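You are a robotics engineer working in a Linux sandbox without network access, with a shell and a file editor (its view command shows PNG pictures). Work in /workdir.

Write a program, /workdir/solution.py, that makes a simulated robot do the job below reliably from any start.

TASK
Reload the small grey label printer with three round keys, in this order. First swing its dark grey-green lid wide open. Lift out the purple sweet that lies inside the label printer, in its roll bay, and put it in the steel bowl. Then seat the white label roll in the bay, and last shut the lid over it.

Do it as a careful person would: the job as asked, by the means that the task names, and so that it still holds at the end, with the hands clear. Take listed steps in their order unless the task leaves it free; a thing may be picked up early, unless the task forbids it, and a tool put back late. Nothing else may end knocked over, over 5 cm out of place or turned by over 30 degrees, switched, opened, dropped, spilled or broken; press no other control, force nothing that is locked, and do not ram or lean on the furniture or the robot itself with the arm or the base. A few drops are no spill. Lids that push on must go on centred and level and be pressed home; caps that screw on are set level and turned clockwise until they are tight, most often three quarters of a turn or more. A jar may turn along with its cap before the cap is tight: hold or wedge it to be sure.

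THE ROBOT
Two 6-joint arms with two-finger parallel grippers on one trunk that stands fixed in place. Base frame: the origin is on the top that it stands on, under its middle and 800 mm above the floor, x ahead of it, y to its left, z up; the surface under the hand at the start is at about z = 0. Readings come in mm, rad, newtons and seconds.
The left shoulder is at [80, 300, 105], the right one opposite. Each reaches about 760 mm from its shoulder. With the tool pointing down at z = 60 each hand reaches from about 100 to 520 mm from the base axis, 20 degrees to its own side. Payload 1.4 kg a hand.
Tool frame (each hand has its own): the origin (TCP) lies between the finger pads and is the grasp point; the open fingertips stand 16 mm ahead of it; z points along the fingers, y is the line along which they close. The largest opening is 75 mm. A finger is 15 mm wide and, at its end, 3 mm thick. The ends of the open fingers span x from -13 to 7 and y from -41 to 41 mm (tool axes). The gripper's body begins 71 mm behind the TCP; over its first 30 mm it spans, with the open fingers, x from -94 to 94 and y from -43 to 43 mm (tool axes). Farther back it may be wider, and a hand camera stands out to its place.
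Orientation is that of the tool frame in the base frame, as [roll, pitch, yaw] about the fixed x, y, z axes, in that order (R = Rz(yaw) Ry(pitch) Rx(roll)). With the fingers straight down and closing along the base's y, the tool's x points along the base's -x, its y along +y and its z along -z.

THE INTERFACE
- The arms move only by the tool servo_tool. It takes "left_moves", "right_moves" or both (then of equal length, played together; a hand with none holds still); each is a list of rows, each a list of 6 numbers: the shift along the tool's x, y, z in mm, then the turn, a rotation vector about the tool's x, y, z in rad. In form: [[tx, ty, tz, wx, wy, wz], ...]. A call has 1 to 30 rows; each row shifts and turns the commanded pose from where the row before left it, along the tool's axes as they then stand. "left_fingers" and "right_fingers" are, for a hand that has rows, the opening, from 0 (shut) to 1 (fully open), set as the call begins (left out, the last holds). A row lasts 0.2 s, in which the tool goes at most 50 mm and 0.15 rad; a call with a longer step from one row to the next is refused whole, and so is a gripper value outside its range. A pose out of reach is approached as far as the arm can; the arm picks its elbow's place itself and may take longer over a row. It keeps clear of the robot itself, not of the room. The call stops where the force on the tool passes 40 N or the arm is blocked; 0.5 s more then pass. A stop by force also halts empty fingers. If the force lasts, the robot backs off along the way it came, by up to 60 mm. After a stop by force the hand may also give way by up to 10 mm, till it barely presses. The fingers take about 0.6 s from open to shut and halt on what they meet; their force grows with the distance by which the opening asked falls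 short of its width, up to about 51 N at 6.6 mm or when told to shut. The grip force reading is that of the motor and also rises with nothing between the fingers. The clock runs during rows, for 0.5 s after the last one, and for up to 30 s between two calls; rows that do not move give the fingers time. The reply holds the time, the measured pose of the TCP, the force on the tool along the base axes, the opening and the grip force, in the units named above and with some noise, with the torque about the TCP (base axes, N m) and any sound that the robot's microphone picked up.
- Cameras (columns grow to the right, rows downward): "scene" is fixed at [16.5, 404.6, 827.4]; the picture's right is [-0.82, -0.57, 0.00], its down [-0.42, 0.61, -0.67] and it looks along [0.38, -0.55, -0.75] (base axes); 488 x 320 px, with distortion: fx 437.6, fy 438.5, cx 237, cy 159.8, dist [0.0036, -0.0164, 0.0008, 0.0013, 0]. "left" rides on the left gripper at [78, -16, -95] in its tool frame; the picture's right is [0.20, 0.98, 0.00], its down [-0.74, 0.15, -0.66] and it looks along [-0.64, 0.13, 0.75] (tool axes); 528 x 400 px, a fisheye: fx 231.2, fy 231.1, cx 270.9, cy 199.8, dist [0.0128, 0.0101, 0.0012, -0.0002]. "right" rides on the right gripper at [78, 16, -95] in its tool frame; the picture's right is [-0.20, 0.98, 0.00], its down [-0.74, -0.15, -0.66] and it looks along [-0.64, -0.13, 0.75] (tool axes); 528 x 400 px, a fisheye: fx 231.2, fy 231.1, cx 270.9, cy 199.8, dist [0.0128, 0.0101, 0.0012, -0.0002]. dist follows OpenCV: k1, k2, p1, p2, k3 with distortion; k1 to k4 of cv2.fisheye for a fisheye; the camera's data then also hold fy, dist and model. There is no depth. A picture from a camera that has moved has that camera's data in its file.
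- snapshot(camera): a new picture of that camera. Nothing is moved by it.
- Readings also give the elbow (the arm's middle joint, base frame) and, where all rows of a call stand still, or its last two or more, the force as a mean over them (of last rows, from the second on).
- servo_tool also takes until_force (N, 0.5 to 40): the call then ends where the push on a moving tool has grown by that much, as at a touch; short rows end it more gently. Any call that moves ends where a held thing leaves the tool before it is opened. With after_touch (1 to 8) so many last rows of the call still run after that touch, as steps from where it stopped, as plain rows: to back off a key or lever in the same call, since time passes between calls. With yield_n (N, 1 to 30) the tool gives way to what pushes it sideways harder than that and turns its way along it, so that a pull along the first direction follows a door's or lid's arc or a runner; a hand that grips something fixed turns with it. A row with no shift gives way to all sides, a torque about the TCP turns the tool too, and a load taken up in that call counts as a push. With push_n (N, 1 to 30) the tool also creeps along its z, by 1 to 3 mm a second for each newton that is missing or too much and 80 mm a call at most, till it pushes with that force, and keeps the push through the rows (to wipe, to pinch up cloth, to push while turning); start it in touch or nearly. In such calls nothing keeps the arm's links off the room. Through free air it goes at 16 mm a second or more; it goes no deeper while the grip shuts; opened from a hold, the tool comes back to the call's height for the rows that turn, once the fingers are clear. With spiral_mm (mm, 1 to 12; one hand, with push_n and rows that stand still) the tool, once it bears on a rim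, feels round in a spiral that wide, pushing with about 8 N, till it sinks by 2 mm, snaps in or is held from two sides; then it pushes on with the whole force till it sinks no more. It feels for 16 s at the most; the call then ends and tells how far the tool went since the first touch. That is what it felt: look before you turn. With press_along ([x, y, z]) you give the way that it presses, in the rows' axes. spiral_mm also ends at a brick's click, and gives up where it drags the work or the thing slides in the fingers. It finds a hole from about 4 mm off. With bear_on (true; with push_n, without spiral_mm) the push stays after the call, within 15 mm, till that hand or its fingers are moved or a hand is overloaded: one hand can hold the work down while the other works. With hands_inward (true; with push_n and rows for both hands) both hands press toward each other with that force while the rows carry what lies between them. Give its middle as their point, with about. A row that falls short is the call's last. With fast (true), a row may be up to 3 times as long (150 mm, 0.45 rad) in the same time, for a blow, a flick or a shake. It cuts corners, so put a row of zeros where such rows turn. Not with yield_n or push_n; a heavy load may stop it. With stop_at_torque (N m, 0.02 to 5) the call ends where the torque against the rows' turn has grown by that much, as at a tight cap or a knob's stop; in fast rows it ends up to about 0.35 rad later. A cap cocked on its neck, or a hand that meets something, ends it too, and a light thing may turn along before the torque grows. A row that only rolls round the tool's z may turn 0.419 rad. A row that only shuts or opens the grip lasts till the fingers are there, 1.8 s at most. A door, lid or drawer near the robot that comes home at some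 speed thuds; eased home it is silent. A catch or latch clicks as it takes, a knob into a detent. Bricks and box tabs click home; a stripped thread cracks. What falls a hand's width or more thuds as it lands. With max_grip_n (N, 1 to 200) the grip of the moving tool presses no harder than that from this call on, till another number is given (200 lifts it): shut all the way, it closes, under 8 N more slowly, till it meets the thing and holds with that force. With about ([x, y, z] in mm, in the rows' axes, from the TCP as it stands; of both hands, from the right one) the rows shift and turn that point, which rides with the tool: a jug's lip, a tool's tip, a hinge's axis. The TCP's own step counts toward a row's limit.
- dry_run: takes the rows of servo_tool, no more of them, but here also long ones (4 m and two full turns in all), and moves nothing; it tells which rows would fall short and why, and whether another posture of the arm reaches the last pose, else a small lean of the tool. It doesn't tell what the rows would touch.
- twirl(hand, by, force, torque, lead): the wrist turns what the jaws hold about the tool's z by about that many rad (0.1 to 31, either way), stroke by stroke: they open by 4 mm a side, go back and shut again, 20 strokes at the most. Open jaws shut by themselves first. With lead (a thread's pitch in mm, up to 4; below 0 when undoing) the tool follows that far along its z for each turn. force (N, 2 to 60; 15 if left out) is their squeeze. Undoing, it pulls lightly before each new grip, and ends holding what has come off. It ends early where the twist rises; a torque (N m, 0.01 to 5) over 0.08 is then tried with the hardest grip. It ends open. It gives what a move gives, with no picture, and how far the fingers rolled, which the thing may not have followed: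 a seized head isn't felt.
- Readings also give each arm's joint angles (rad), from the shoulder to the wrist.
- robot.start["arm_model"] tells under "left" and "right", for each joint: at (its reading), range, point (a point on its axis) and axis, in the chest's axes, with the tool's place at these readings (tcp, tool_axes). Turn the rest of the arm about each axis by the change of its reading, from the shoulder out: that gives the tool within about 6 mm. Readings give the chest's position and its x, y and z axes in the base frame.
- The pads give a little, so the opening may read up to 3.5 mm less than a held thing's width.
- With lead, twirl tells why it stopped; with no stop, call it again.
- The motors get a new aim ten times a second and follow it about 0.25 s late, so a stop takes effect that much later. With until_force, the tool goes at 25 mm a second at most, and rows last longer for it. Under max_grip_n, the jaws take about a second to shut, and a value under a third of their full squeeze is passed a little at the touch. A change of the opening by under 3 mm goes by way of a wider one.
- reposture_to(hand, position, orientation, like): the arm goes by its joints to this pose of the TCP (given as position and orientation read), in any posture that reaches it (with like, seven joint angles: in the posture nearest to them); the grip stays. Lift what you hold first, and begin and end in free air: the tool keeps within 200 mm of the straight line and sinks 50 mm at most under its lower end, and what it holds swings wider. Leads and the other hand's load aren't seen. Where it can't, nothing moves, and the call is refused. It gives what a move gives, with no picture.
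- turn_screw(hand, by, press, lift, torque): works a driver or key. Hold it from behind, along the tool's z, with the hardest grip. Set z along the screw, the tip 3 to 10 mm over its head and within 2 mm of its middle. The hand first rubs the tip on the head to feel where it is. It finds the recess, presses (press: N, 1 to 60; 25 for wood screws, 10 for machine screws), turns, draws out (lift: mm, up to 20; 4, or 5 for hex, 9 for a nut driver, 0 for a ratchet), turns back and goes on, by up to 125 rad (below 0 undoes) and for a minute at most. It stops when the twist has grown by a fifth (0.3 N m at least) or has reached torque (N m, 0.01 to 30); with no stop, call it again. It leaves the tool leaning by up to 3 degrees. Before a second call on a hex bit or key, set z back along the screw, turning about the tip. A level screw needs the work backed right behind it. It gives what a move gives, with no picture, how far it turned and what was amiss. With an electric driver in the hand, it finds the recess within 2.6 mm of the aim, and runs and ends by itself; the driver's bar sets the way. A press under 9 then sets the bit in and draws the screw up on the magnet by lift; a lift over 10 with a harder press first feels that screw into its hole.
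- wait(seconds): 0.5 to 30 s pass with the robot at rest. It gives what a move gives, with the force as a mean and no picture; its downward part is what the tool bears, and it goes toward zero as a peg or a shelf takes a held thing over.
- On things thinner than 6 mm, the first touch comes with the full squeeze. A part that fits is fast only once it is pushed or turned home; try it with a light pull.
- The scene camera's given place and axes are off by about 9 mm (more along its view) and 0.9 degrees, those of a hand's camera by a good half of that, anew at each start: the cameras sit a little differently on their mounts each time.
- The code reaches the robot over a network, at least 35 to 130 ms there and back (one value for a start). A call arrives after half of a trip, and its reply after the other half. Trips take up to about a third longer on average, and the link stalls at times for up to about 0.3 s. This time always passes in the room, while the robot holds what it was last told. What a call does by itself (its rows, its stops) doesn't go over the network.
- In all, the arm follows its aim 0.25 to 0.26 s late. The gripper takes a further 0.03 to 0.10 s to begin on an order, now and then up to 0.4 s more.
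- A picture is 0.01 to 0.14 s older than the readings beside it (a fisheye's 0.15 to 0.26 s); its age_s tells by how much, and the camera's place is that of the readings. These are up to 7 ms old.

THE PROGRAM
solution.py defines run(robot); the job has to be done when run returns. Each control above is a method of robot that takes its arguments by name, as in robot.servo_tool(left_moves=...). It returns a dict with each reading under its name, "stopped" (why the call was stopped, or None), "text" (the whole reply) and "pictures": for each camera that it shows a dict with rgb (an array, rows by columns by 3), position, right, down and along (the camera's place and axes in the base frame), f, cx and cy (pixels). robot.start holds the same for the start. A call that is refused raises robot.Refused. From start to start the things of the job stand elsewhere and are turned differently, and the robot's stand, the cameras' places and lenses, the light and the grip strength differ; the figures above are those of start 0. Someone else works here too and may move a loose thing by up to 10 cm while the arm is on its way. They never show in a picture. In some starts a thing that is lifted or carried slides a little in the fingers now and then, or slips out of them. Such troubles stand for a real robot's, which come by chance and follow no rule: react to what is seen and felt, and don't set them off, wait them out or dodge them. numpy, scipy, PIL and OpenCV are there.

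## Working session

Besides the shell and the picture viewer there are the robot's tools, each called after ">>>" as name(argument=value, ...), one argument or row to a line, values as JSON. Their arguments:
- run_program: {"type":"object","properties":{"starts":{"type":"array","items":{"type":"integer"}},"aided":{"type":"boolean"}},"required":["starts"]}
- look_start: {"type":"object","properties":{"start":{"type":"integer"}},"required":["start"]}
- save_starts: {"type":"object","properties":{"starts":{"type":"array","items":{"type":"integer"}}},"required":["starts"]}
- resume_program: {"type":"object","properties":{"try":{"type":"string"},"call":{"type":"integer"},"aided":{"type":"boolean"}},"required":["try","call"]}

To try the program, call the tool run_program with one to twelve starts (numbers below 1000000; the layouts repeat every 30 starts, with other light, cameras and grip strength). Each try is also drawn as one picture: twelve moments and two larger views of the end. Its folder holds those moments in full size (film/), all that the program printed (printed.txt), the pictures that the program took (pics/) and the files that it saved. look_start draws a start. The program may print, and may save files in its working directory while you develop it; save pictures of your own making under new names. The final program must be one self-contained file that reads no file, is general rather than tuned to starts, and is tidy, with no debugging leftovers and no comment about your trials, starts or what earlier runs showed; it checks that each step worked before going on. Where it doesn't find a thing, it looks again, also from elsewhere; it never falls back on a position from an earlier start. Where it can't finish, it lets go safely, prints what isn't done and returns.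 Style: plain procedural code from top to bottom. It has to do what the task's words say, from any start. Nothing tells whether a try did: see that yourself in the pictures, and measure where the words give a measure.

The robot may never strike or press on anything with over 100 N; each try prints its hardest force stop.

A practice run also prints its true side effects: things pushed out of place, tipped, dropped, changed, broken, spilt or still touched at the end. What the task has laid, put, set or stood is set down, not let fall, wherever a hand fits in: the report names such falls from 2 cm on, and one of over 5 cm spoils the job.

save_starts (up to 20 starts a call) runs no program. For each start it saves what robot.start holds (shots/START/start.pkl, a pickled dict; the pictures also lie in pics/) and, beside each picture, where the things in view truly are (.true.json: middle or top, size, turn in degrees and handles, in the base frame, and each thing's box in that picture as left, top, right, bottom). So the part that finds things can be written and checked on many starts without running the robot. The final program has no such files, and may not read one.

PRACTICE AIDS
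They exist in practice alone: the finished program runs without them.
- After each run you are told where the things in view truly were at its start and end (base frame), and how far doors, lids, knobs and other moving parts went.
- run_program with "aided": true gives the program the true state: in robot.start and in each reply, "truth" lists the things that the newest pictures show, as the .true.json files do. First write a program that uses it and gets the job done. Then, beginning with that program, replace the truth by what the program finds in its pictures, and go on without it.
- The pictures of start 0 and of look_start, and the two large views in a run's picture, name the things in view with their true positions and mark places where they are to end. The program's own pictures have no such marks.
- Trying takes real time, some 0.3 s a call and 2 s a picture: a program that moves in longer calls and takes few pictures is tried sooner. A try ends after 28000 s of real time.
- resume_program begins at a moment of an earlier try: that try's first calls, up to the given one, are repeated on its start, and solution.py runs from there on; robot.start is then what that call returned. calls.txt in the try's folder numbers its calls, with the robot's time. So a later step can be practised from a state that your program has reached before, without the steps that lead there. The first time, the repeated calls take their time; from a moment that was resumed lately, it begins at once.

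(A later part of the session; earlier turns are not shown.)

View /workdir/m0.png

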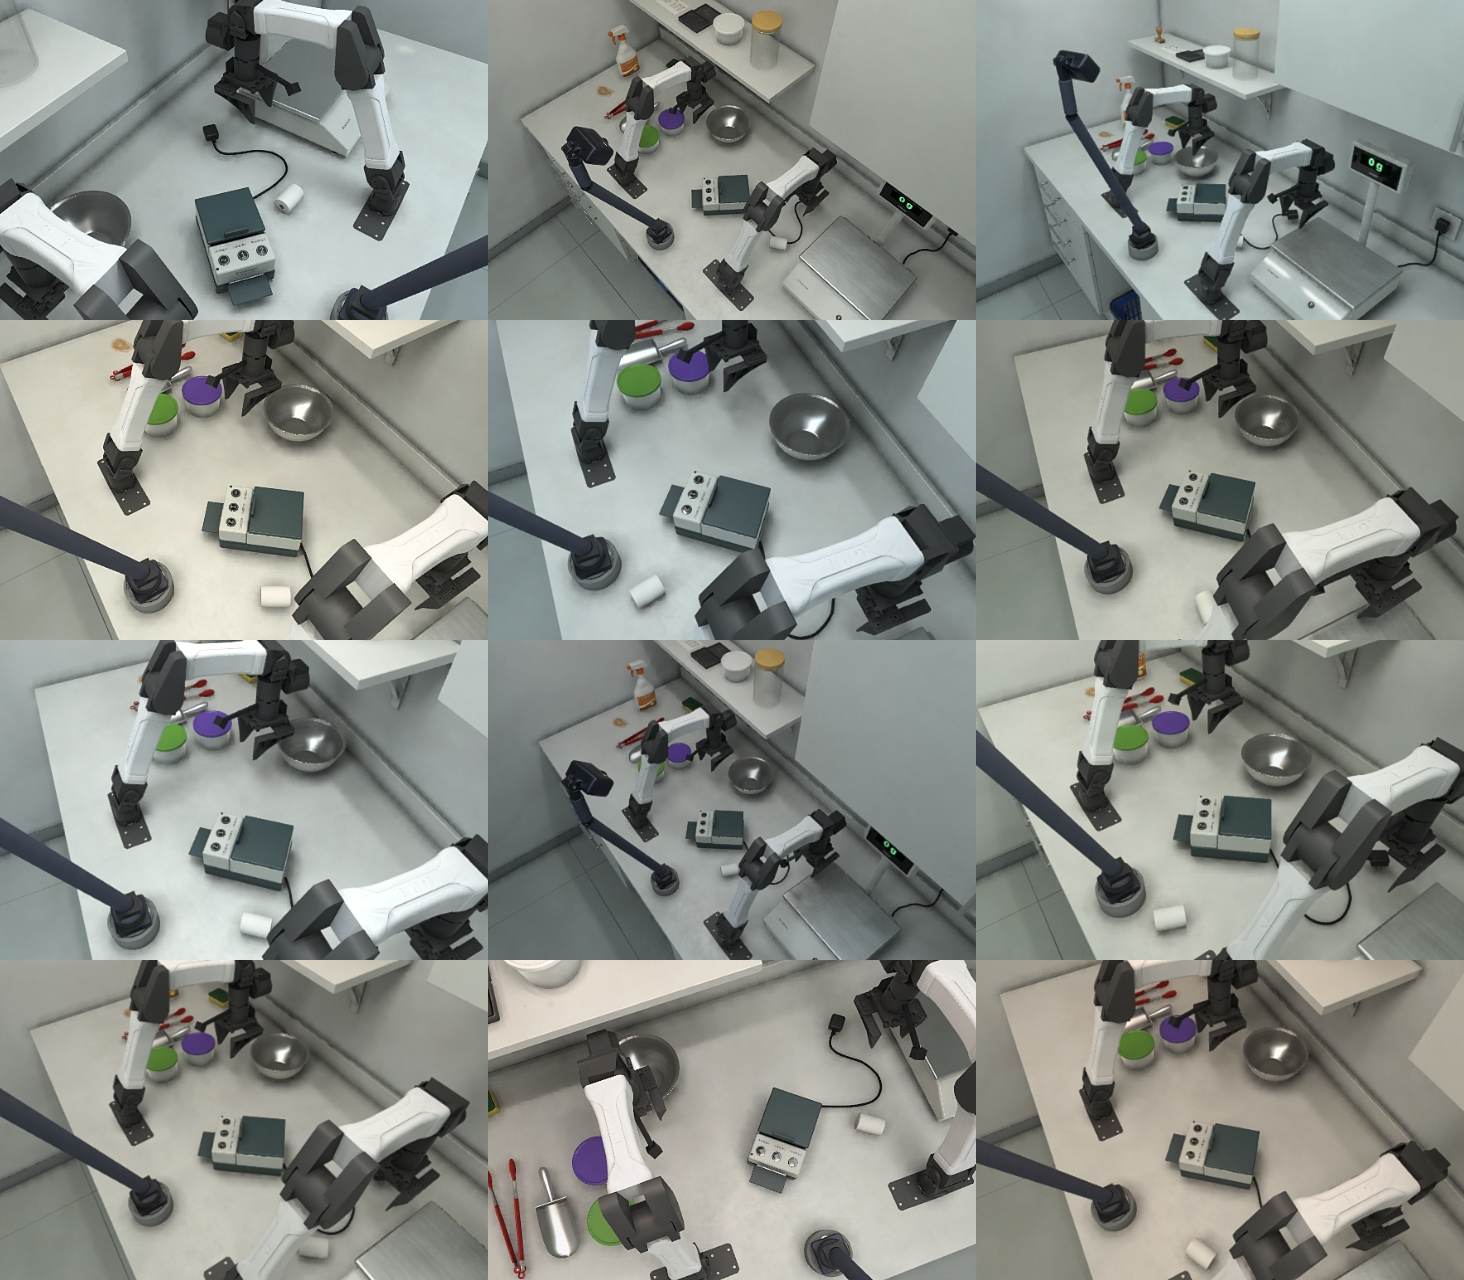

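View /workdir/m1.png

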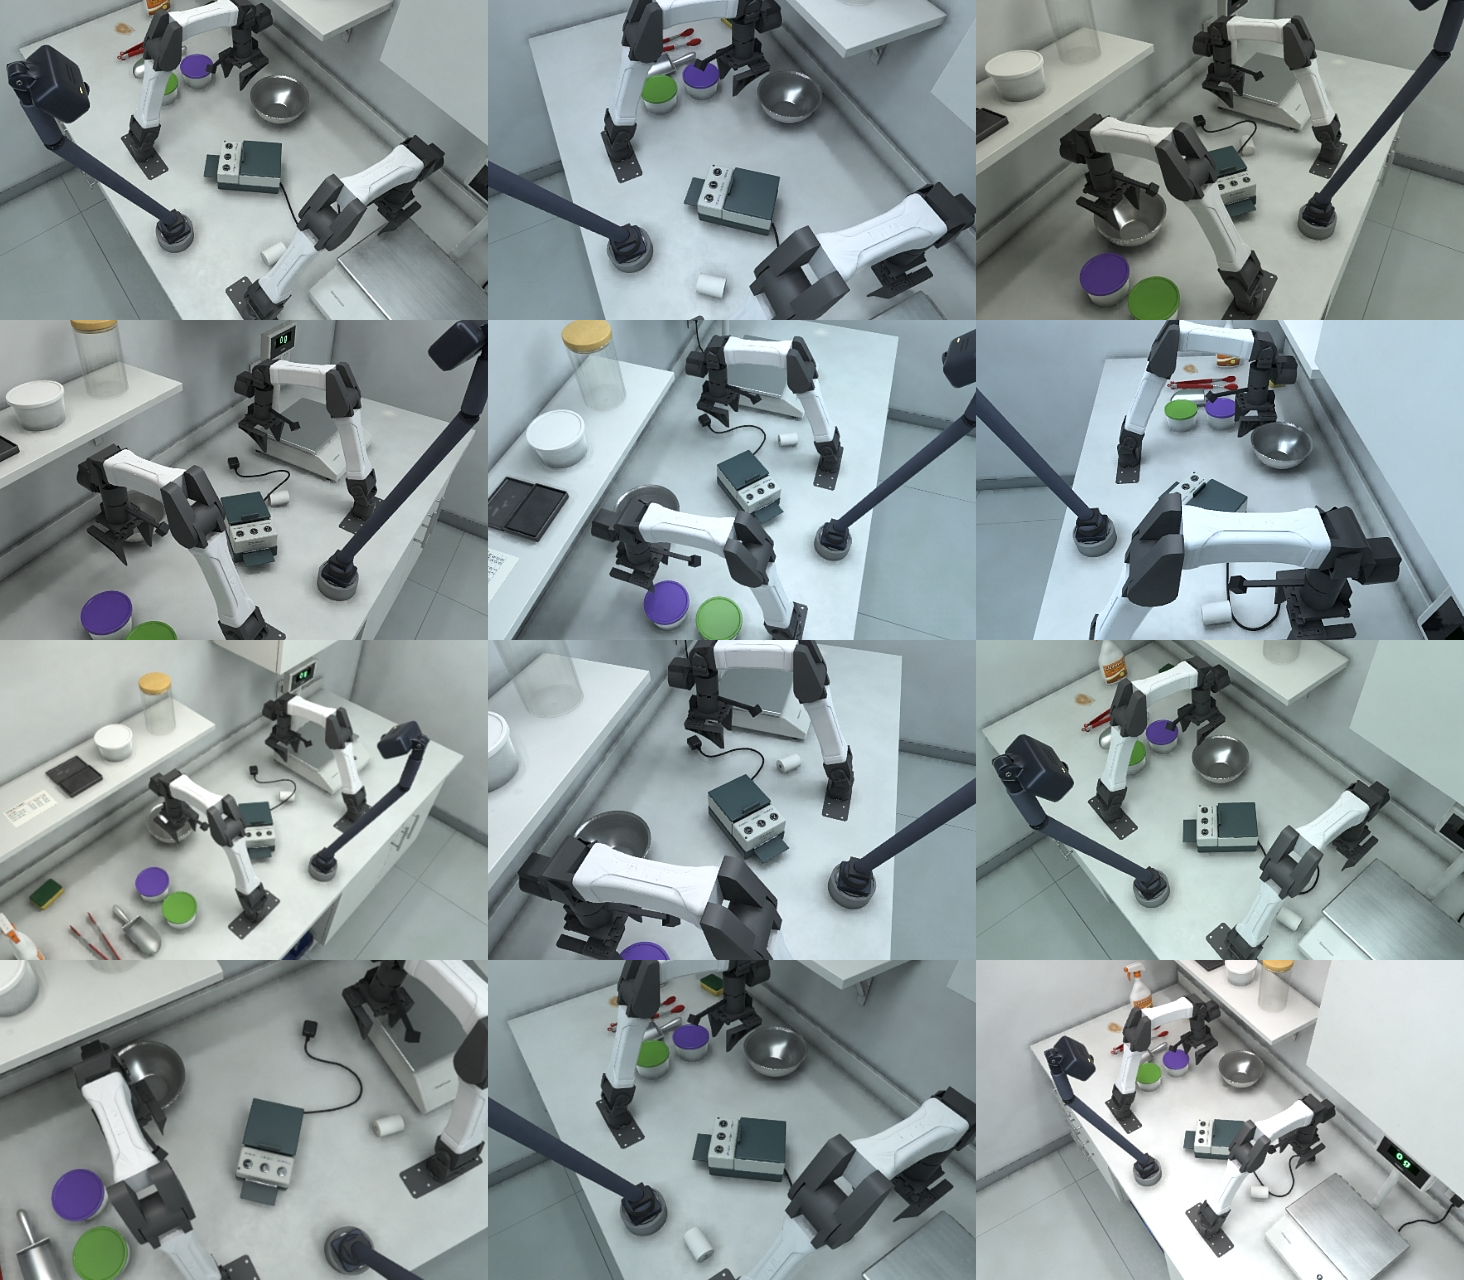

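View /workdir/m2.png

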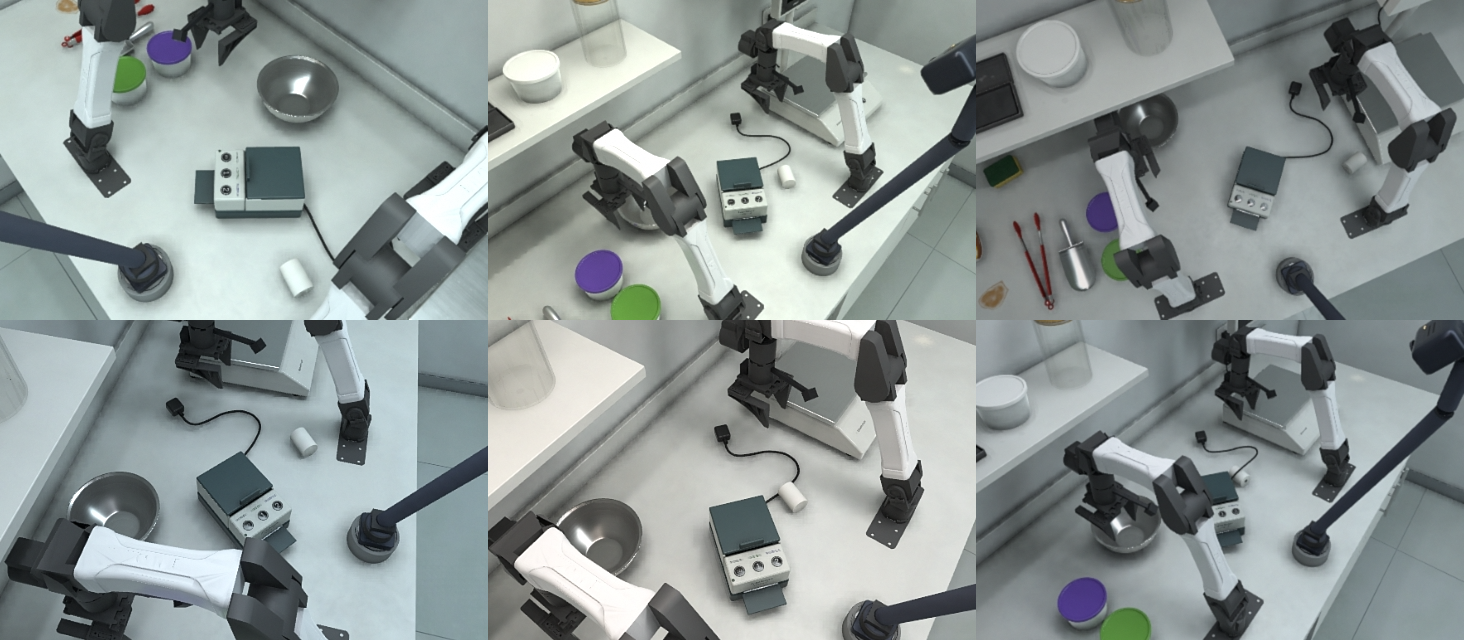

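```bash
cd /workdir; cat > z.py <<'E'
import json,pickle,numpy as np,cv2
o=[]
for i in [0,24,28,3,27,21]:
    im=cv2.imread(f'shots/{i}/pics/000_scene.png')
    T={t['name']:t for t in json.load(open(f'shots/{i}/pics/000_scene.true.json'))['things']}
    b=T['label printer']['box'];cx=(b[0]+b[2])//2;cy=(b[1]+b[3])//2-8
    c=cv2.getRectSubPix(im,(130,130),(cx,cy))
    o.append(cv2.resize(c,None,fx=4,fy=4,interpolation=cv2.INTER_CUBIC))
cv2.imwrite('z.png',np.vstack([np.hstack(o[:3]),np.hstack(o[3:])]))
o=[]
for i in [1,2,4,6,14,16]:
    o.append(np.vstack([cv2.imread(f'shots/{i}/pics/000_{c}.png') for c in ['left','right']]))
cv2.imwrite('z2.png',np.vstack([np.hstack(o[:3]),np.hstack(o[3:])]))
names={}
import glob
for f in glob.glob('shots/*/pics/*.true.json'):
    for t in json.load(open(f))['things']: names.setdefault(t['name'],(f,t))
for n,t in names.items(): print(n,t)
E
python3 z.py
```

```text
lid of the label printer ('shots/3/pics/000_scene.true.json', {'name': 'lid of the label printer', 'centre': [306.0, -22.0, 92.0], 'handles': [[268.0, 10.0, 105.0]], 'moves': 'turns', 'axis': [0.64, 0.77, 0.0], 'pivot': [352.0, -60.0, 89.0], 'now': -0.0, 'shut_open': [0.0, 105.0], 'box': [249, 166, 304, 220]})
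steel mixing bowl ('shots/3/pics/000_scene.true.json', {'name': 'steel mixing bowl', 'centre': [549.0, 216.0, 40.0], 'size': [190.0, 187.0, 80.0], 'yaw': -179.0, 'tilt': 0, 'foot_top_z': [0.0, 80.0], 'box': [264, 64, 334, 121]})
label roll ('shots/3/pics/000_scene.true.json', {'name': 'label roll', 'centre': [215.0, -158.0, 21.0], 'size': [60.0, 43.0, 43.0], 'yaw': -32.0, 'tilt': 0, 'foot_top_z': [0.0, 43.0], 'box': [260, 265, 291, 287]})
purple tub lid ('shots/3/pics/000_scene.true.json', {'name': 'purple tub lid', 'centre': [370.0, 430.0, 64.0], 'size': [116.0, 116.0, 10.0], 'yaw': -90.0, 'tilt': 0, 'foot_top_z': [60.0, 69.0], 'box': [182, 56, 222, 85]})
label printer cord ('shots/3/pics/000_scene.true.json', {'name': 'label printer cord', 'centre': [363.0, -221.0, 9.0], 'corners': [[494.0, -228.0, 28.0], [335.0, -85.0, 20.0], [295.0, -251.0, 3.0], [352.0, -297.0, 5.0]], 'top_z': 28.0, 'box': [300, 223, 313, 258]})
tub with the purple lid ('shots/3/pics/000_scene.true.json', {'name': 'tub with the purple lid', 'centre': [370.0, 430.0, 33.0], 'size': [108.0, 108.0, 65.0], 'yaw': -90.0, 'tilt': 0, 'foot_top_z': [0.0, 65.0], 'box': [185, 79, 220, 98]})
label printer plug ('shots/3/pics/000_scene.true.json', {'name': 'label printer plug', 'centre': [518.0, -248.0, 21.0], 'size': [36.0, 40.0, 43.0], 'yaw': -129.0, 'tilt': 8, 'foot_top_z': [-3.0, 45.0]})
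green tub lid ('shots/3/pics/000_scene.true.json', {'name': 'green tub lid', 'centre': [230.0, 430.0, 64.0], 'size': [116.0, 116.0, 10.0], 'yaw': -90.0, 'tilt': 0, 'foot_top_z': [60.0, 69.0], 'box': [147, 74, 178, 105]})
tub with the green lid ('shots/3/pics/000_scene.true.json', {'name': 'tub with the green lid', 'centre': [230.0, 430.0, 33.0], 'size': [108.0, 108.0, 65.0], 'yaw': -90.0, 'tilt': 0, 'foot_top_z': [0.0, 65.0], 'box': [145, 95, 177, 117]})
shop scale ('shots/3/pics/000_scene.true.json', {'name': 'shop scale', 'centre': [370.0, -530.0, 210.0], 'size': [320.0, 360.0, 420.0], 'yaw': -90.0, 'tilt': 0, 'foot_top_z': [0.0, 420.0], 'box': [402, 277, 489, 326]})
power key of the label printer ('shots/3/pics/000_scene.true.json', {'name': 'power key of the label printer', 'centre': [258.0, 68.0, 89.0], 'handles': [[258.0, 68.0, 90.0]], 'moves': 'slides', 'axis': [0.0, 0.0, -1.0], 'now': -0.0, 'shut_open': [0.0, 2.0], 'box': [231, 169, 240, 177]})
sweet scoop ('shots/3/pics/000_scene.true.json', {'name': 'sweet scoop', 'centre': [300.0, 565.0, 21.0], 'size': [219.0, 75.0, 41.0], 'yaw': 2.0, 'tilt': 0, 'foot_top_z': [0.0, 41.0], 'handles': [[365.0, 569.0, 25.0]], 'box': [126, 46, 192, 74]})
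green sweets key of the label printer ('shots/3/pics/000_scene.true.json', {'name': 'green sweets key of the label printer', 'centre': [234.0, 39.0, 89.0], 'handles': [[234.0, 39.0, 90.0]], 'moves': 'slides', 'axis': [0.0, 0.0, -1.0], 'now': -0.0, 'shut_open': [0.0, 2.0], 'box': [229, 183, 239, 191]})
label printer ('shots/3/pics/000_scene.true.json', {'name': 'label printer', 'centre': [267.0, 11.0, 44.0], 'size': [124.0, 223.0, 88.0], 'yaw': -130.0, 'tilt': 0, 'foot_top_z': [0.0, 88.0], 'box': [201, 166, 302, 237]})
purple sweets key of the label printer ('shots/3/pics/000_scene.true.json', {'name': 'purple sweets key of the label printer', 'centre': [210.0, 9.0, 89.0], 'handles': [[210.0, 9.0, 90.0]], 'moves': 'slides', 'axis': [0.0, 0.0, -1.0], 'now': -0.0, 'shut_open': [0.0, 2.0], 'box': [226, 197, 236, 207]})
tongs ('shots/3/pics/000_scene.true.json', {'name': 'tongs', 'centre': [326.0, 690.0, 15.0], 'size': [269.0, 45.0, 30.0], 'yaw': 0.0, 'tilt': 0, 'foot_top_z': [0.0, 30.0], 'handles': [[294.0, 675.0, 15.0]], 'box': [110, 23, 186, 61]})
roll bay of the label printer ('shots/23/pics/000_scene.true.json', {'name': 'roll bay of the label printer', 'top': [305.0, -71.0, 39.0], 'size': [100.0, 38.0], 'yaw': -130.0})
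tub with the white lid ('shots/26/pics/000_scene.true.json', {'name': 'tub with the white lid', 'centre': [606.0, 320.0, 463.0], 'size': [108.0, 108.0, 65.0], 'yaw': -90.0, 'tilt': 0, 'foot_top_z': [430.0, 495.0], 'box': [64, 48, 111, 88]})
shop scale tare button ('shots/2/pics/000_scene.true.json', {'name': 'shop scale tare button', 'centre': [226.0, -540.0, 64.0], 'handles': [[226.0, -540.0, 66.0]], 'moves': 'slides', 'axis': [0.51, 0.0, -0.86], 'now': -0.0, 'shut_open': [0.0, 2.0], 'box': [332, 301, 338, 309]})
shop scale cord ('shots/2/pics/000_scene.true.json', {'name': 'shop scale cord', 'centre': [647.0, -605.0, 30.0], 'corners': [[706.0, -629.0, 116.0], [522.0, -570.0, 20.0], [522.0, -570.0, 20.0], [708.0, -637.0, 44.0]], 'top_z': 130.0, 'box': [421, 235, 464, 267]})
ink pad ('shots/2/pics/000_scene.true.json', {'name': 'ink pad', 'centre': [606.0, 525.0, 438.0], 'size': [110.0, 144.0, 16.0], 'yaw': -90.0, 'tilt': 0, 'foot_top_z': [430.0, 446.0], 'box': [200, 49, 229, 63]})
glass storage jar ('shots/6/pics/000_scene.true.json', {'name': 'glass storage jar', 'centre': [606.0, 190.0, 512.0], 'size': [100.0, 100.0, 164.0], 'yaw': -90.0, 'tilt': 0, 'foot_top_z': [430.0, 594.0], 'box': [351, -6, 390, 1]})
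```

View /workdir/z.png

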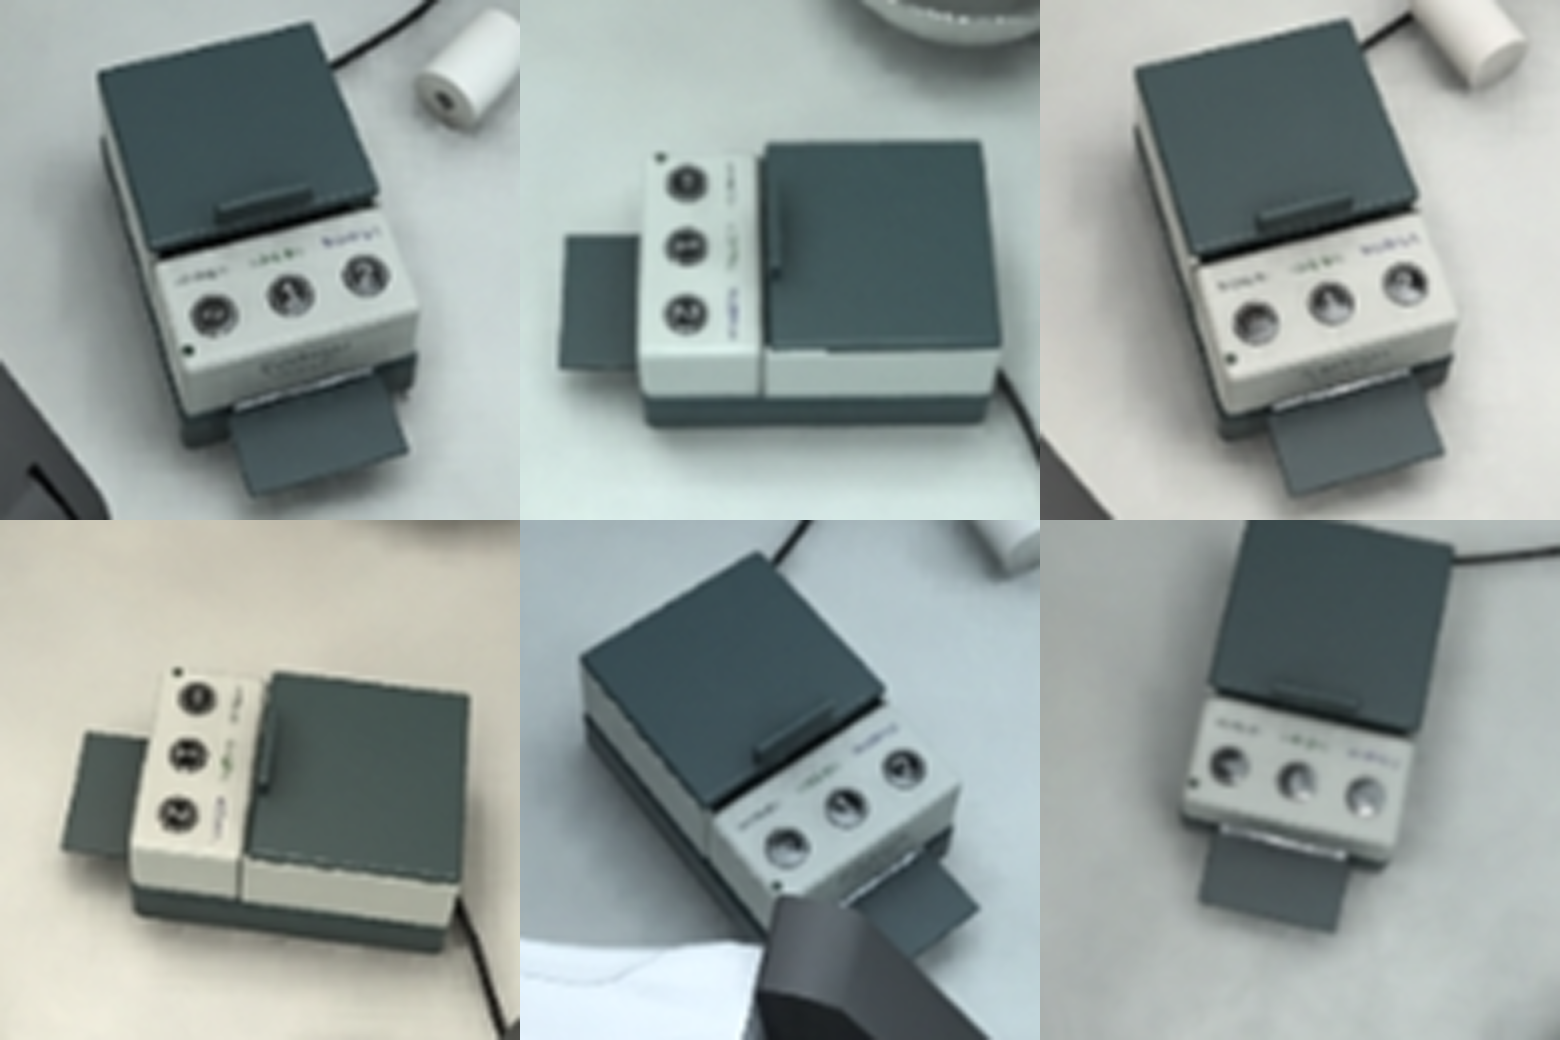

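View /workdir/z2.png

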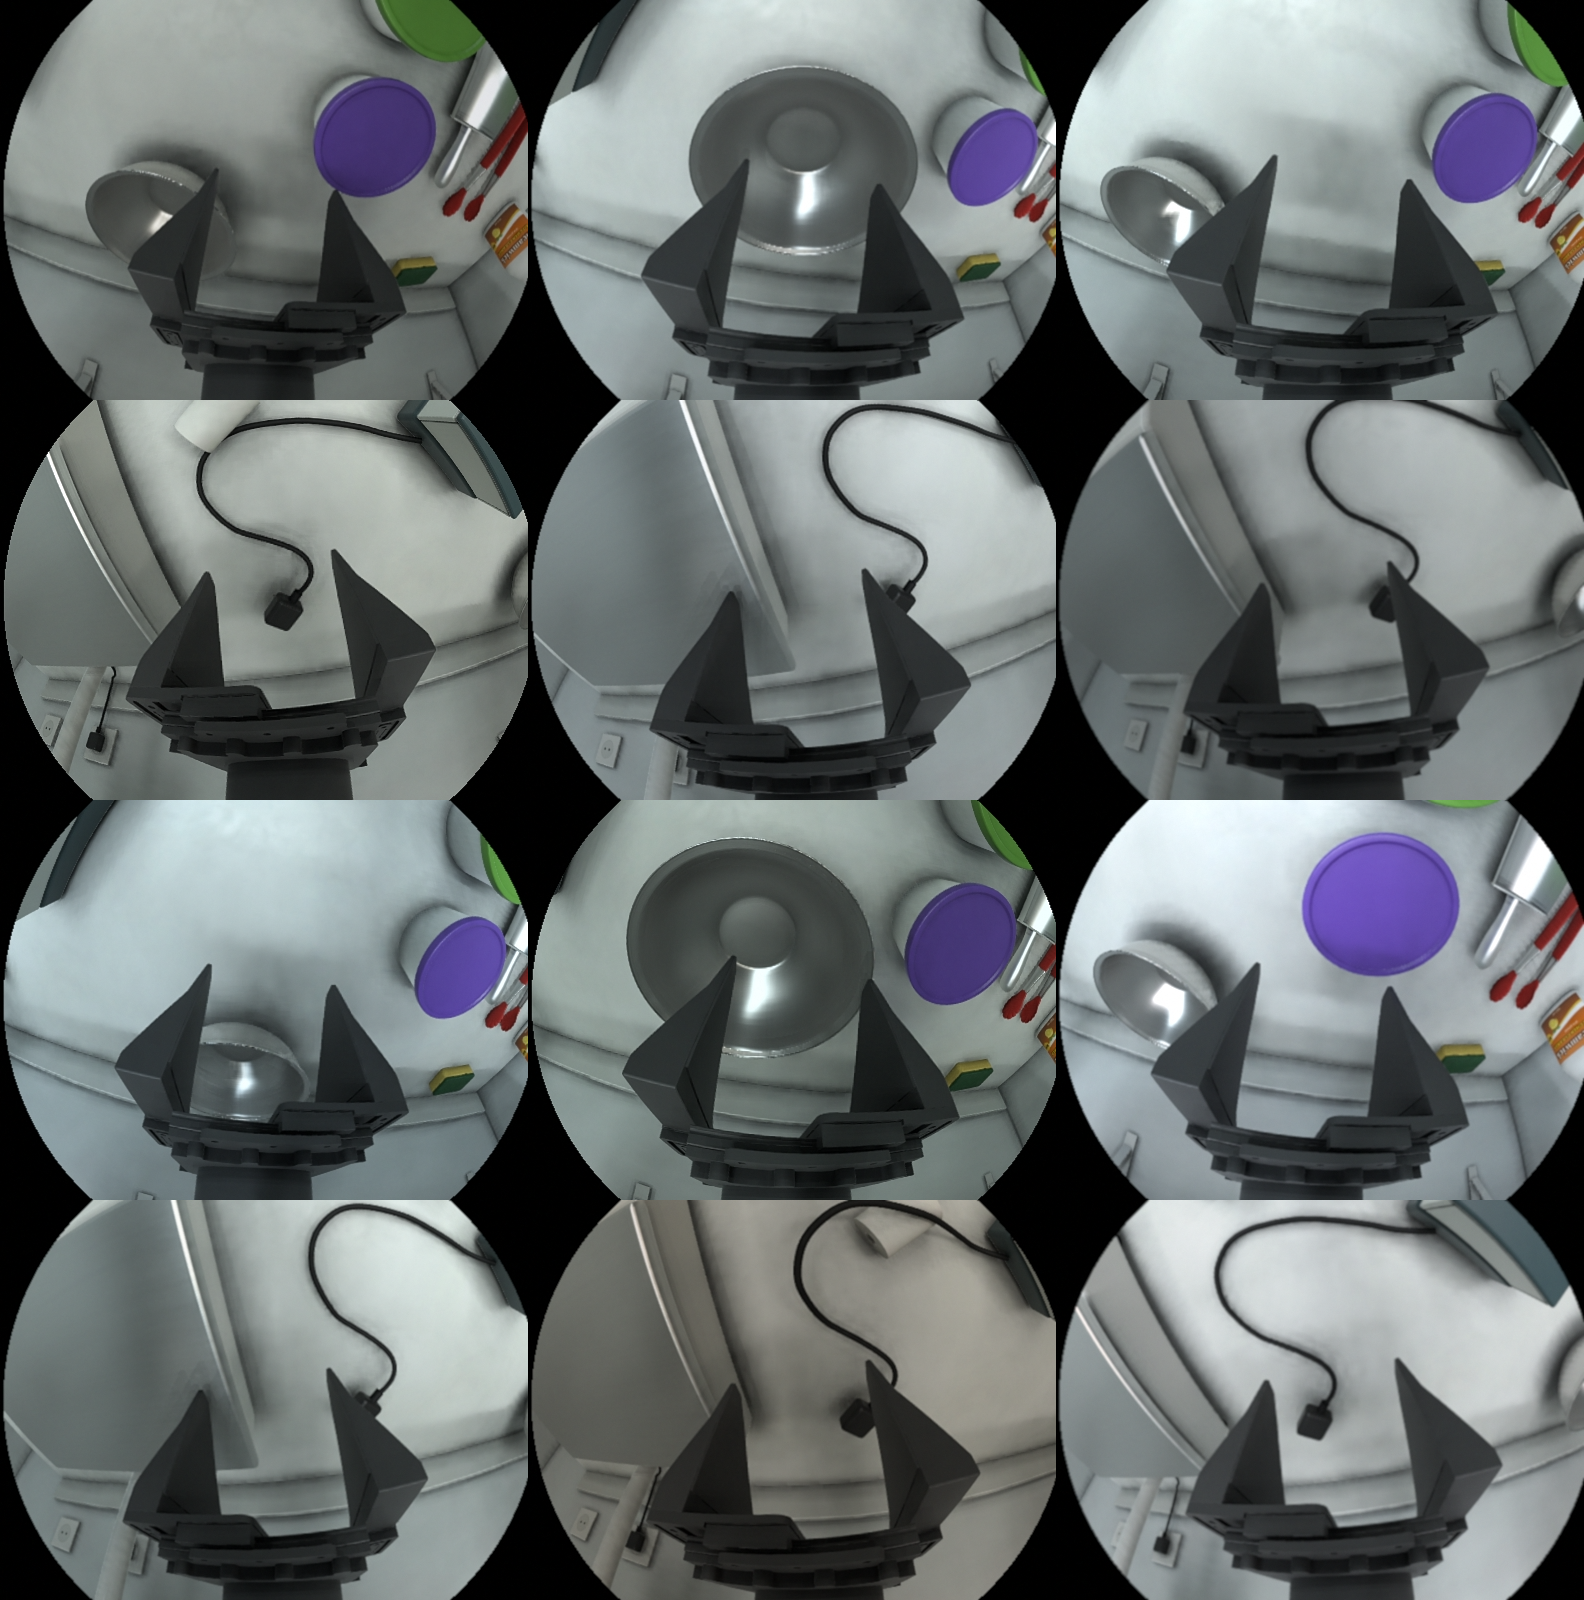

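```bash
cd /workdir; mkdir -p dev; cat > dev/base.py <<'E'
import numpy as np, cv2, pickle, time
from scipy.spatial.transform import Rotation as Rot
np.set_printoptions(precision=2, suppress=True, linewidth=170)
LOG=[]
def pose_of(r,h):
    return np.array(r[h+'_position'],float), Rot.from_euler('xyz',r[h+'_orientation']).as_matrix()
def down(yaw_deg):
    return Rot.from_euler('z',yaw_deg,degrees=True).as_matrix()@np.diag([-1.,1,-1])
def rot(axis,deg):
    a=np.array(axis,float);return Rot.from_rotvec(a/np.linalg.norm(a)*np.radians(deg)).as_matrix()
def rows_to(p0,R0,p1,R1,step=30,turn=0.12):
    w=Rot.from_matrix(R0.T@R1).as_rotvec()
    n=max(1,int(np.ceil(max(np.linalg.norm(p1-p0)/step,np.linalg.norm(w)/turn))))
    rows=[];R=R0
    for i in range(n):
        rows.append([*map(float,R.T@(p1-p0)/n),*map(float,w/n)])
        R=R@Rot.from_rotvec(w/n).as_matrix()
    return rows
class S: pass
def init(robot):
    S.robot=robot;S.last=robot.start
    S.cmd={h:pose_of(robot.start,h) for h in('left','right')}
def show(tag,h):
    r=S.last;p,R=pose_of(r,h)
    print(tag,h,'t',r['clock'],'p',p,'err',p-S.cmd[h][0],'rerr',np.degrees(Rot.from_matrix(R@S.cmd[h][1].T).as_rotvec()),'F',r[h+'_ft_force'],'w',r[h+'_gripper_width'],r[h+'_finger_force'],'stop',r['stopped'],'pics',list(r.get('pictures',{})))
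def send(h,rows,fingers=None,**kw):
    for i in range(0,len(rows),30):
        a={h+'_moves':rows[i:i+30]}
        if fingers is not None:a[h+'_fingers']=fingers
        S.last=S.robot.servo_tool(**a,**kw)
        if S.last['stopped']:break
    return S.last
def go(h,p,R=None,fingers=None,step=30,turn=0.12,tag='go',**kw):
    p=np.array(p,float)
    if R is None:R=S.cmd[h][1]
    send(h,rows_to(*S.cmd[h],p,R,step,turn),fingers,**kw)
    S.cmd[h]=(p,R);show(tag,h)
def snap(c,tag=''):
    r=S.robot.snapshot(camera=c)
    LOG.append((tag,c,r));pickle.dump(LOG,open('log.pkl','wb'))
    return r
E
cat > dev/e1.py <<'E'
def run(robot):
    init(robot)
    print([m for m in dir(robot) if not m.startswith('_')])
    for k in range(3):
        send('left',[[0]*6]);show('zero','left')
    print(S.last['text']);print(S.last.keys())
    go('left',[380,280,220])
    send('left',[[0]*6]);show('zero','left')
    send('left',[[0]*6]);show('zero','left')
    go('left',[330,-20,220],down(-40))
    r=snap('left');print(r['text'],r.keys())
    go('left',[300,-10,160],down(-40));snap('left')
    snap('scene')
    go('right',[330,-280,220])
    go('left',[330,200,220],down(0))
    go('right',[300,-180,220],down(20));snap('right')
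    go('right',[330,60,220],down(50));snap('right')
    go('right',[230,-120,130],rot([0.766,-0.643,0],45)@down(50));snap('right')
    go('right',[230,-120,70],rot([0.766,-0.643,0],45)@down(50));snap('right')
    print(S.last['text'])
    print(robot.dry_run(right_moves=[[0,0,-500,0,0,0]]))
E
cat dev/base.py dev/e1.py > solution.py
```

```text
(no output)
```

>>> run_program(
  starts=[0],
  aided=true,
)

```text
start 0: the program ran to its end; ended at 17 s after 22 calls; force stops 0; side effects: none; picture: runs/003_start0/film.png
truly, at the start (base frame, mm): lid of the label printer middle [306.0, -22.0, 92.0], turned to -0.0 degrees (shut 0.0, open 105.0); steel mixing bowl middle [540.0, 159.0, 40.0], turned 66.0 degrees; label roll middle [245.0, -178.0, 21.0], turned 84.0 degrees; purple tub lid middle [370.0, 430.0, 64.0], turned -90.0 degrees; label printer cord middle [363.0, -221.0, 9.0]; label printer plug middle [518.0, -248.0, 21.0], turned -129.0 degrees; tub with the purple lid middle [370.0, 430.0, 33.0], turned -90.0 degrees; green tub lid middle [230.0, 430.0, 64.0], turned -90.0 degrees; tub with the green lid middle [230.0, 430.0, 33.0], turned -90.0 degrees; shop scale middle [370.0, -530.0, 210.0], turned -90.0 degrees; power key of the label printer middle [258.0, 68.0, 89.0], slid to -0.0 (shut 0.0, open 2.0); green sweets key of the label printer middle [234.0, 39.0, 89.0], slid to -0.0 (shut 0.0, open 2.0); sweet scoop middle [300.0, 565.0, 21.0], turned 2.0 degrees; label printer middle [267.0, 11.0, 44.0], turned -130.0 degrees; purple sweets key of the label printer middle [210.0, 9.0, 89.0], slid to -0.0 (shut 0.0, open 2.0); tongs middle [326.0, 690.0, 15.0], turned 0.0 degrees
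truly, at the end (base frame, mm): lid of the label printer middle [306.0, -22.0, 92.0], turned to -0.0 degrees (shut 0.0, open 105.0); purple sweet middle [305.0, -21.0, 49.0], turned -90.0 degrees; steel mixing bowl middle [540.0, 159.0, 40.0], turned 66.0 degrees; label roll middle [245.0, -178.0, 21.0], turned 84.0 degrees; green tub lid middle [230.0, 430.0, 64.0], turned -90.0 degrees; purple tub lid middle [370.0, 430.0, 64.0], turned -90.0 degrees; tub with the green lid middle [230.0, 430.0, 33.0], turned -90.0 degrees; label printer cord middle [363.0, -221.0, 9.0]; tub with the purple lid middle [370.0, 430.0, 33.0], turned -90.0 degrees; purple sweets key of the label printer middle [210.0, 9.0, 89.0], slid to -0.0 (shut 0.0, open 2.0); sweet scoop middle [300.0, 565.0, 21.0], turned 2.0 degrees; label printer middle [267.0, 11.0, 44.0], turned -130.0 degrees; green sweets key of the label printer middle [234.0, 39.0, 89.0], slid to -0.0 (shut 0.0, open 2.0); power key of the label printer middle [258.0, 68.0, 89.0], slid to -0.0 (shut 0.0, open 2.0); label printer plug middle [518.0, -248.0, 21.0], turned -129.0 degrees; shop scale middle [370.0, -530.0, 210.0], turned -90.0 degrees
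truly, parts that move: lid of the label printer turns from 0 (shut) to 105 (open) degrees: -0 at the start, -0 to -0 on the way, -0 at the end; power key of the label printer slides from 0 (shut) to 2 (open) mm: -0 at the start, -0 to -0 on the way, -0 at the end; green sweets key of the label printer slides from 0 (shut) to 2 (open) mm: -0 at the start, -0 to -0 on the way, -0 at the end; purple sweets key of the label printer slides from 0 (shut) to 2 (open) mm: -0 at the start, -0 to -0 on the way, -0 at the end
turns', 'axis': [0.64, 0.77, 0.0], 'pivot': [352.0, -60.0, 89.0], 'now': -0.0, 'shut_open': [0.0, 105.0]}, {'name': 'purple sweet', 'centre': [305.0, -21.0, 49.0], 'size': [24.0, 46.0, 12.0], 'yaw': -90.0, 'tilt': 0, 'foot_top_z': [43.0, 55.0]}, {'name': 'steel mixing bowl', 'centre': [540.0, 159.0, 40.0], 'size': [190.0, 187.0, 80.0], 'yaw': 66.0, 'tilt': 0, 'foot_top_z': [0.0, 80.0]}, {'name': 'label roll', 'centre': [245.0, -178.0, 21.0], 'size': [60.0, 43.0, 43.0], 'yaw': 84.0, 'tilt': 0, 'foot_top_z': [0.0, 43.0]}, {'name': 'green tub lid', 'centre': [230.0, 430.0, 64.0], 'size': [116.0, 116.0, 10.0], 'yaw': -90.0, 'tilt': 0, 'foot_top_z': [60.0, 69.0]}, {'name': 'purple tub lid', 'centre': [370.0, 430.0, 64.0], 'size': [116.0, 116.0, 10.0], 'yaw': -90.0, 'tilt': 0, 'foot_top_z': [60.0, 69.0]}, {'name': 'tub with the green lid', 'centre': [230.0, 430.0, 33.0], 'size': [108.0, 108.0, 65.0], 'yaw': -90.0, 'tilt': 0, 'foot_top_z': [0.0, 65.0]}, {'name': 'label printer cord', 'centre': [363.0, -221.0, 9.0], 'corners': [[494.0, -228.0, 28.0], [335.0, -85.0, 20.0], [295.0, -251.0, 3.0], [352.0, -297.0, 5.0]], 'top_z': 28.0}, {'name': 'tub with the purple lid', 'centre': [370.0, 430.0, 33.0], 'size': [108.0, 108.0, 65.0], 'yaw': -90.0, 'tilt': 0, 'foot_top_z':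 [0.0, 65.0]}, {'name': 'purple sweets key of the label printer', 'centre': [210.0, 9.0, 89.0], 'handles': [[210.0, 9.0, 90.0]], 'moves': 'slides', 'axis': [0.0, 0.0, -1.0], 'now': -0.0, 'shut_open': [0.0, 2.0]}, {'name': 'sweet scoop', 'centre': [300.0, 565.0, 21.0], 'size': [219.0, 75.0, 41.0], 'yaw': 2.0, 'tilt': 0, 'foot_top_z': [0.0, 41.0], 'handles': [[365.0, 569.0, 25.0]]}, {'name': 'label printer', 'centre': [267.0, 11.0, 44.0], 'size': [124.0, 223.0, 88.0], 'yaw': -130.0, 'tilt': 0, 'foot_top_z': [0.0, 88.0]}, {'name': 'green sweets key of the label printer', 'centre': [234.0, 39.0, 89.0], 'handles': [[234.0, 39.0, 90.0]], 'moves': 'slides', 'axis': [0.0, 0.0, -1.0], 'now': -0.0, 'shut_open': [0.0, 2.0]}, {'name': 'power key of the label printer', 'centre': [258.0, 68.0, 89.0], 'handles': [[258.0, 68.0, 90.0]], 'moves': 'slides', 'axis': [0.0, 0.0, -1.0], 'now': -0.0, 'shut_open': [0.0, 2.0]}, {'name': 'label printer plug', 'centre': [518.0, -248.0, 21.0], 'size': [36.0, 40.0, 43.0], 'yaw': -129.0, 'tilt': 8, 'foot_top_z': [-3.0, 45.0]}, {'name': 'shop scale', 'centre': [370.0, -530.0, 210.0], 'size': [320.0, 360.0, 420.0], 'yaw': -90.0, 'tilt': 0, 'foot_top_z': [0.0, 420.0]}], 'pictures': {}}
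```

```bash
cd /workdir; ls -R runs/003_start0; cut -c1-420 runs/003_start0/printed.txt; cat runs/003_start0/calls.txt | cut -c1-200 | head -8
```

```text
runs/003_start0:
calls.txt
film
film.png
log.pkl
pics
printed.txt
solution.py

runs/003_start0/film:
00_0s.png
01_0s.png
02_7s.png
03_7s.png
04_7s.png
05_8s.png
06_8s.png
07_13s.png
08_13s.png
09_13s.png
10_17s.png
11_17s.png

runs/003_start0/pics:
000_left.json
000_left.png
000_right.json
000_right.png
000_scene.json
000_scene.png
009_left.json
009_left.png
011_left.json
011_left.png
012_scene.json
012_scene.png
016_right.json
016_right.png
019_right.json
019_right.png
021_right.json
021_right.png
023_right.json
023_right.png
['Refused', 'start']
zero left t 0.8 p [398.9 297.4 123. ] err [ 0.  -0.1  0. ] rerr [ 0.   -0.11 -0.11] F [0.3, -0.1, 1.1] w 75.0 0.0 stop None pics []
zero left t 1.6 p [398.9 297.4 123. ] err [ 0.  -0.1  0. ] rerr [-0.    0.   -0.11] F [0.3, -0.3, -0.4] w 75.0 0.1 stop None pics []
zero left t 2.4 p [398.9 297.4 123. ] err [ 0.  -0.1  0. ] rerr [-0.    0.   -0.11] F [-0.1, 0.0, -0.5] w 75.0 0.0 stop None pics []
clock: 2.4
left_position: [398.9, 297.4, 123.0]
left_orientation: [-3.136, 0.005, -3.138]
left_ft_force: [-0.1, 0.0, -0.5]
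left_mean force: [0.26, -0.12, 0.07]
left_torque: [-0.02, -0.01, 0.0]
left_gripper_width: 75.0
left_finger_force: 0.0
left_joint angles: [0.003, 0.431, 0.0, 1.306, 1.4, 1.566, 0.009]
left_elbow: [189.9, 298.9, 345.1]
right_position: [398.8, -297.2, 130.9]
right_orientation: [3.136, 0.005, 3.136]
right_ft_force: [-0.2, -0.4, 0.2]
right_mean force: [0.21, -0.16, -0.09]
right_torque: [0.01, 0.03, -0.02]
right_gripper_width: 74.9
right_finger_force: 0.0
right_joint angles: [0.005, 0.433, 0.0, 1.272, 1.431, 1.566, 0.009]
right_elbow: [192.0, -300.9, 343.4]
left joints allow a turn about the tool's z of: [2.094, -2.094]
chest position: [-0.0, -0.1, 105.0]
chest axes: [[1.0, 0.0, 0.0], [0.0, 1.0, 0.0], [0.0, 0.0, 1.0]]
dict_keys(['stopped', 'text', 'clock', 'left_position', 'left_orientation', 'left_ft_force', 'left_mean force', 'left_torque', 'left_gripper_width', 'left_finger_force', 'left_joint angles', 'left_elbow', 'right_position', 'right_orientation', 'right_ft_force', 'right_mean force', 'right_torque', 'right_gripper_width', 'right_finger_force', 'right_joint angles', 'right_elbow', "left joints allow a turn about the tool
go left t 3.4 p [393.2 290.8 156.7] err [ 13.2  10.8 -63.3] rerr [-0.   -0.   -0.34] F [-3.6, -0.5, -1.5] w 75.0 0.1 stop None pics []
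zero left t 4.1 p [393.3 290.8 156.8] err [ 13.3  10.8 -63.2] rerr [-0.   -0.   -0.34] F [-0.9, 0.8, -1.7] w 75.0 0.0 stop None pics []
zero left t 4.9 p [393.3 290.8 156.9] err [ 13.3  10.8 -63.1] rerr [-0.   -0.   -0.34] F [-0.4, 0.0, -1.6] w 75.0 0.1 stop None pics []
go left t 6.7 p [367.5 144.9 154.8] err [ 37.5 164.9 -65.2] rerr [-0.84 -0.58 20.31] F [-3.5, 1.7, -1.6] w 75.0 0.2 stop None pics []
taken dict_keys(['stopped', 'text', 'taken', 'truth', 'pictures'])
go left t 8.0 p [335.5 145.6  92.1] err [ 35.5 155.6 -67.9] rerr [-0.49 -0.32 20.37] F [5.1, -1.6, 0.7] w 75.0 0.0 stop None pics []
go right t 9.2 p [ 370.4 -290.9  165.8] err [ 40.4 -10.9 -54.2] rerr [0.   0.11 0.29] F [1.4, 0.0, -0.4] w 74.9 0.1 stop None pics []
go left t 11.6 p [287.6 352.7 151.9] err [-42.4 152.7 -68.1] rerr [-0.33 -0.65 20.72] F [3.0, 1.4, 2.5] w 75.0 0.1 stop None pics []
go right t 13.1 p [ 338.1 -189.9  168.3] err [ 38.1  -9.9 -51.7] rerr [ 0.23 -0.04 -0.2 ] F [-3.8, -1.2, -2.3] w 74.9 0.0 stop None pics []
go right t 14.2 p [ 340.9 -164.   166.7] err [  10.9 -224.   -53.3] rerr [  0.32  -0.48 -26.47] F [-1.4, -0.8, -0.6] w 74.9 0.0 stop None pics []
go right t 16.1 p [ 233.7 -239.3  107.7] err [   3.7 -119.3  -22.3] rerr [-10.14  12.95 -26.7 ] F [0.3, 0.9, 1.5] w 74.9 0.0 stop None pics []
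go right t 17.0 p [ 233.7 -239.5  107.5] err [   3.7 -119.5   37.5] rerr [-10.14  12.95 -26.7 ] F [0.5, 1.8, 1.0] w 74.9 0.1 stop None pics []
clock: 17.0
left_position: [287.3, 352.3, 151.8]
left_orientation: [-3.134, 0.01, -2.78]
left_ft_force: [1.1, 0.6, 1.0]
left_torque: [0.03, -0.01, 0.02]
left_gripper_width: 75.0
left_finger_force: 0.0
left_joint angles: [-0.251, 0.012, 0.0, 1.705, 1.414, 1.566, 0.11]
left_elbow: [81.7, 304.8, 366.5]
right_position: [233.7, -239.5, 107.5]
right_orientation: [-3.133, 0.501, -2.733]
right_ft_force: [0.5, 1.8, 1.0]
right_torque: [-0.02, 0.04, -0.06]
right_gripper_width: 74.9
right_finger_force: 0.1
right_joint angles: [0.323, -0.668, 0.0, 2.37, 0.939, 1.538, -0.075]
right_elbow: [-75.0, -345.1, 314.4]
right hand out of reach, approached as far as the arm can: row 1 (row 1: the arm would meet the robot's body; short by 30.0 mm and 0.0 rad)
right joints allow a turn about the tool's z of: [2.269, -2.094]
chest position: [-0.0, -0.1, 105.0]
chest axes: [[1.0, 0.0, 0.0], [0.0, 1.0, 0.0], [0.0, 0.0, 1.0]]
{'stopped': None, 'text': 'right hand would fall short: row 1 (row 1: joint 4 at its end (1 is at the shoulder); short by 354.0 mm and 0.0 rad; no clear posture reaches the last pose from here)', 'right hand would fall short': 'row 1 (row 1: joint 4 at its end (1 is at the shoulder); short by 354.0 mm and 0.0 rad; no clear posture reaches the last pose from here)', 'truth': [{'name': 'lid of the label printer', 'cent
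1 0.8 s servo_tool
2 1.6 s servo_tool
3 2.4 s servo_tool
4 3.4 s servo_tool
5 4.1 s servo_tool
6 4.9 s servo_tool
7 6.7 s servo_tool
8 6.8 s snapshot
```

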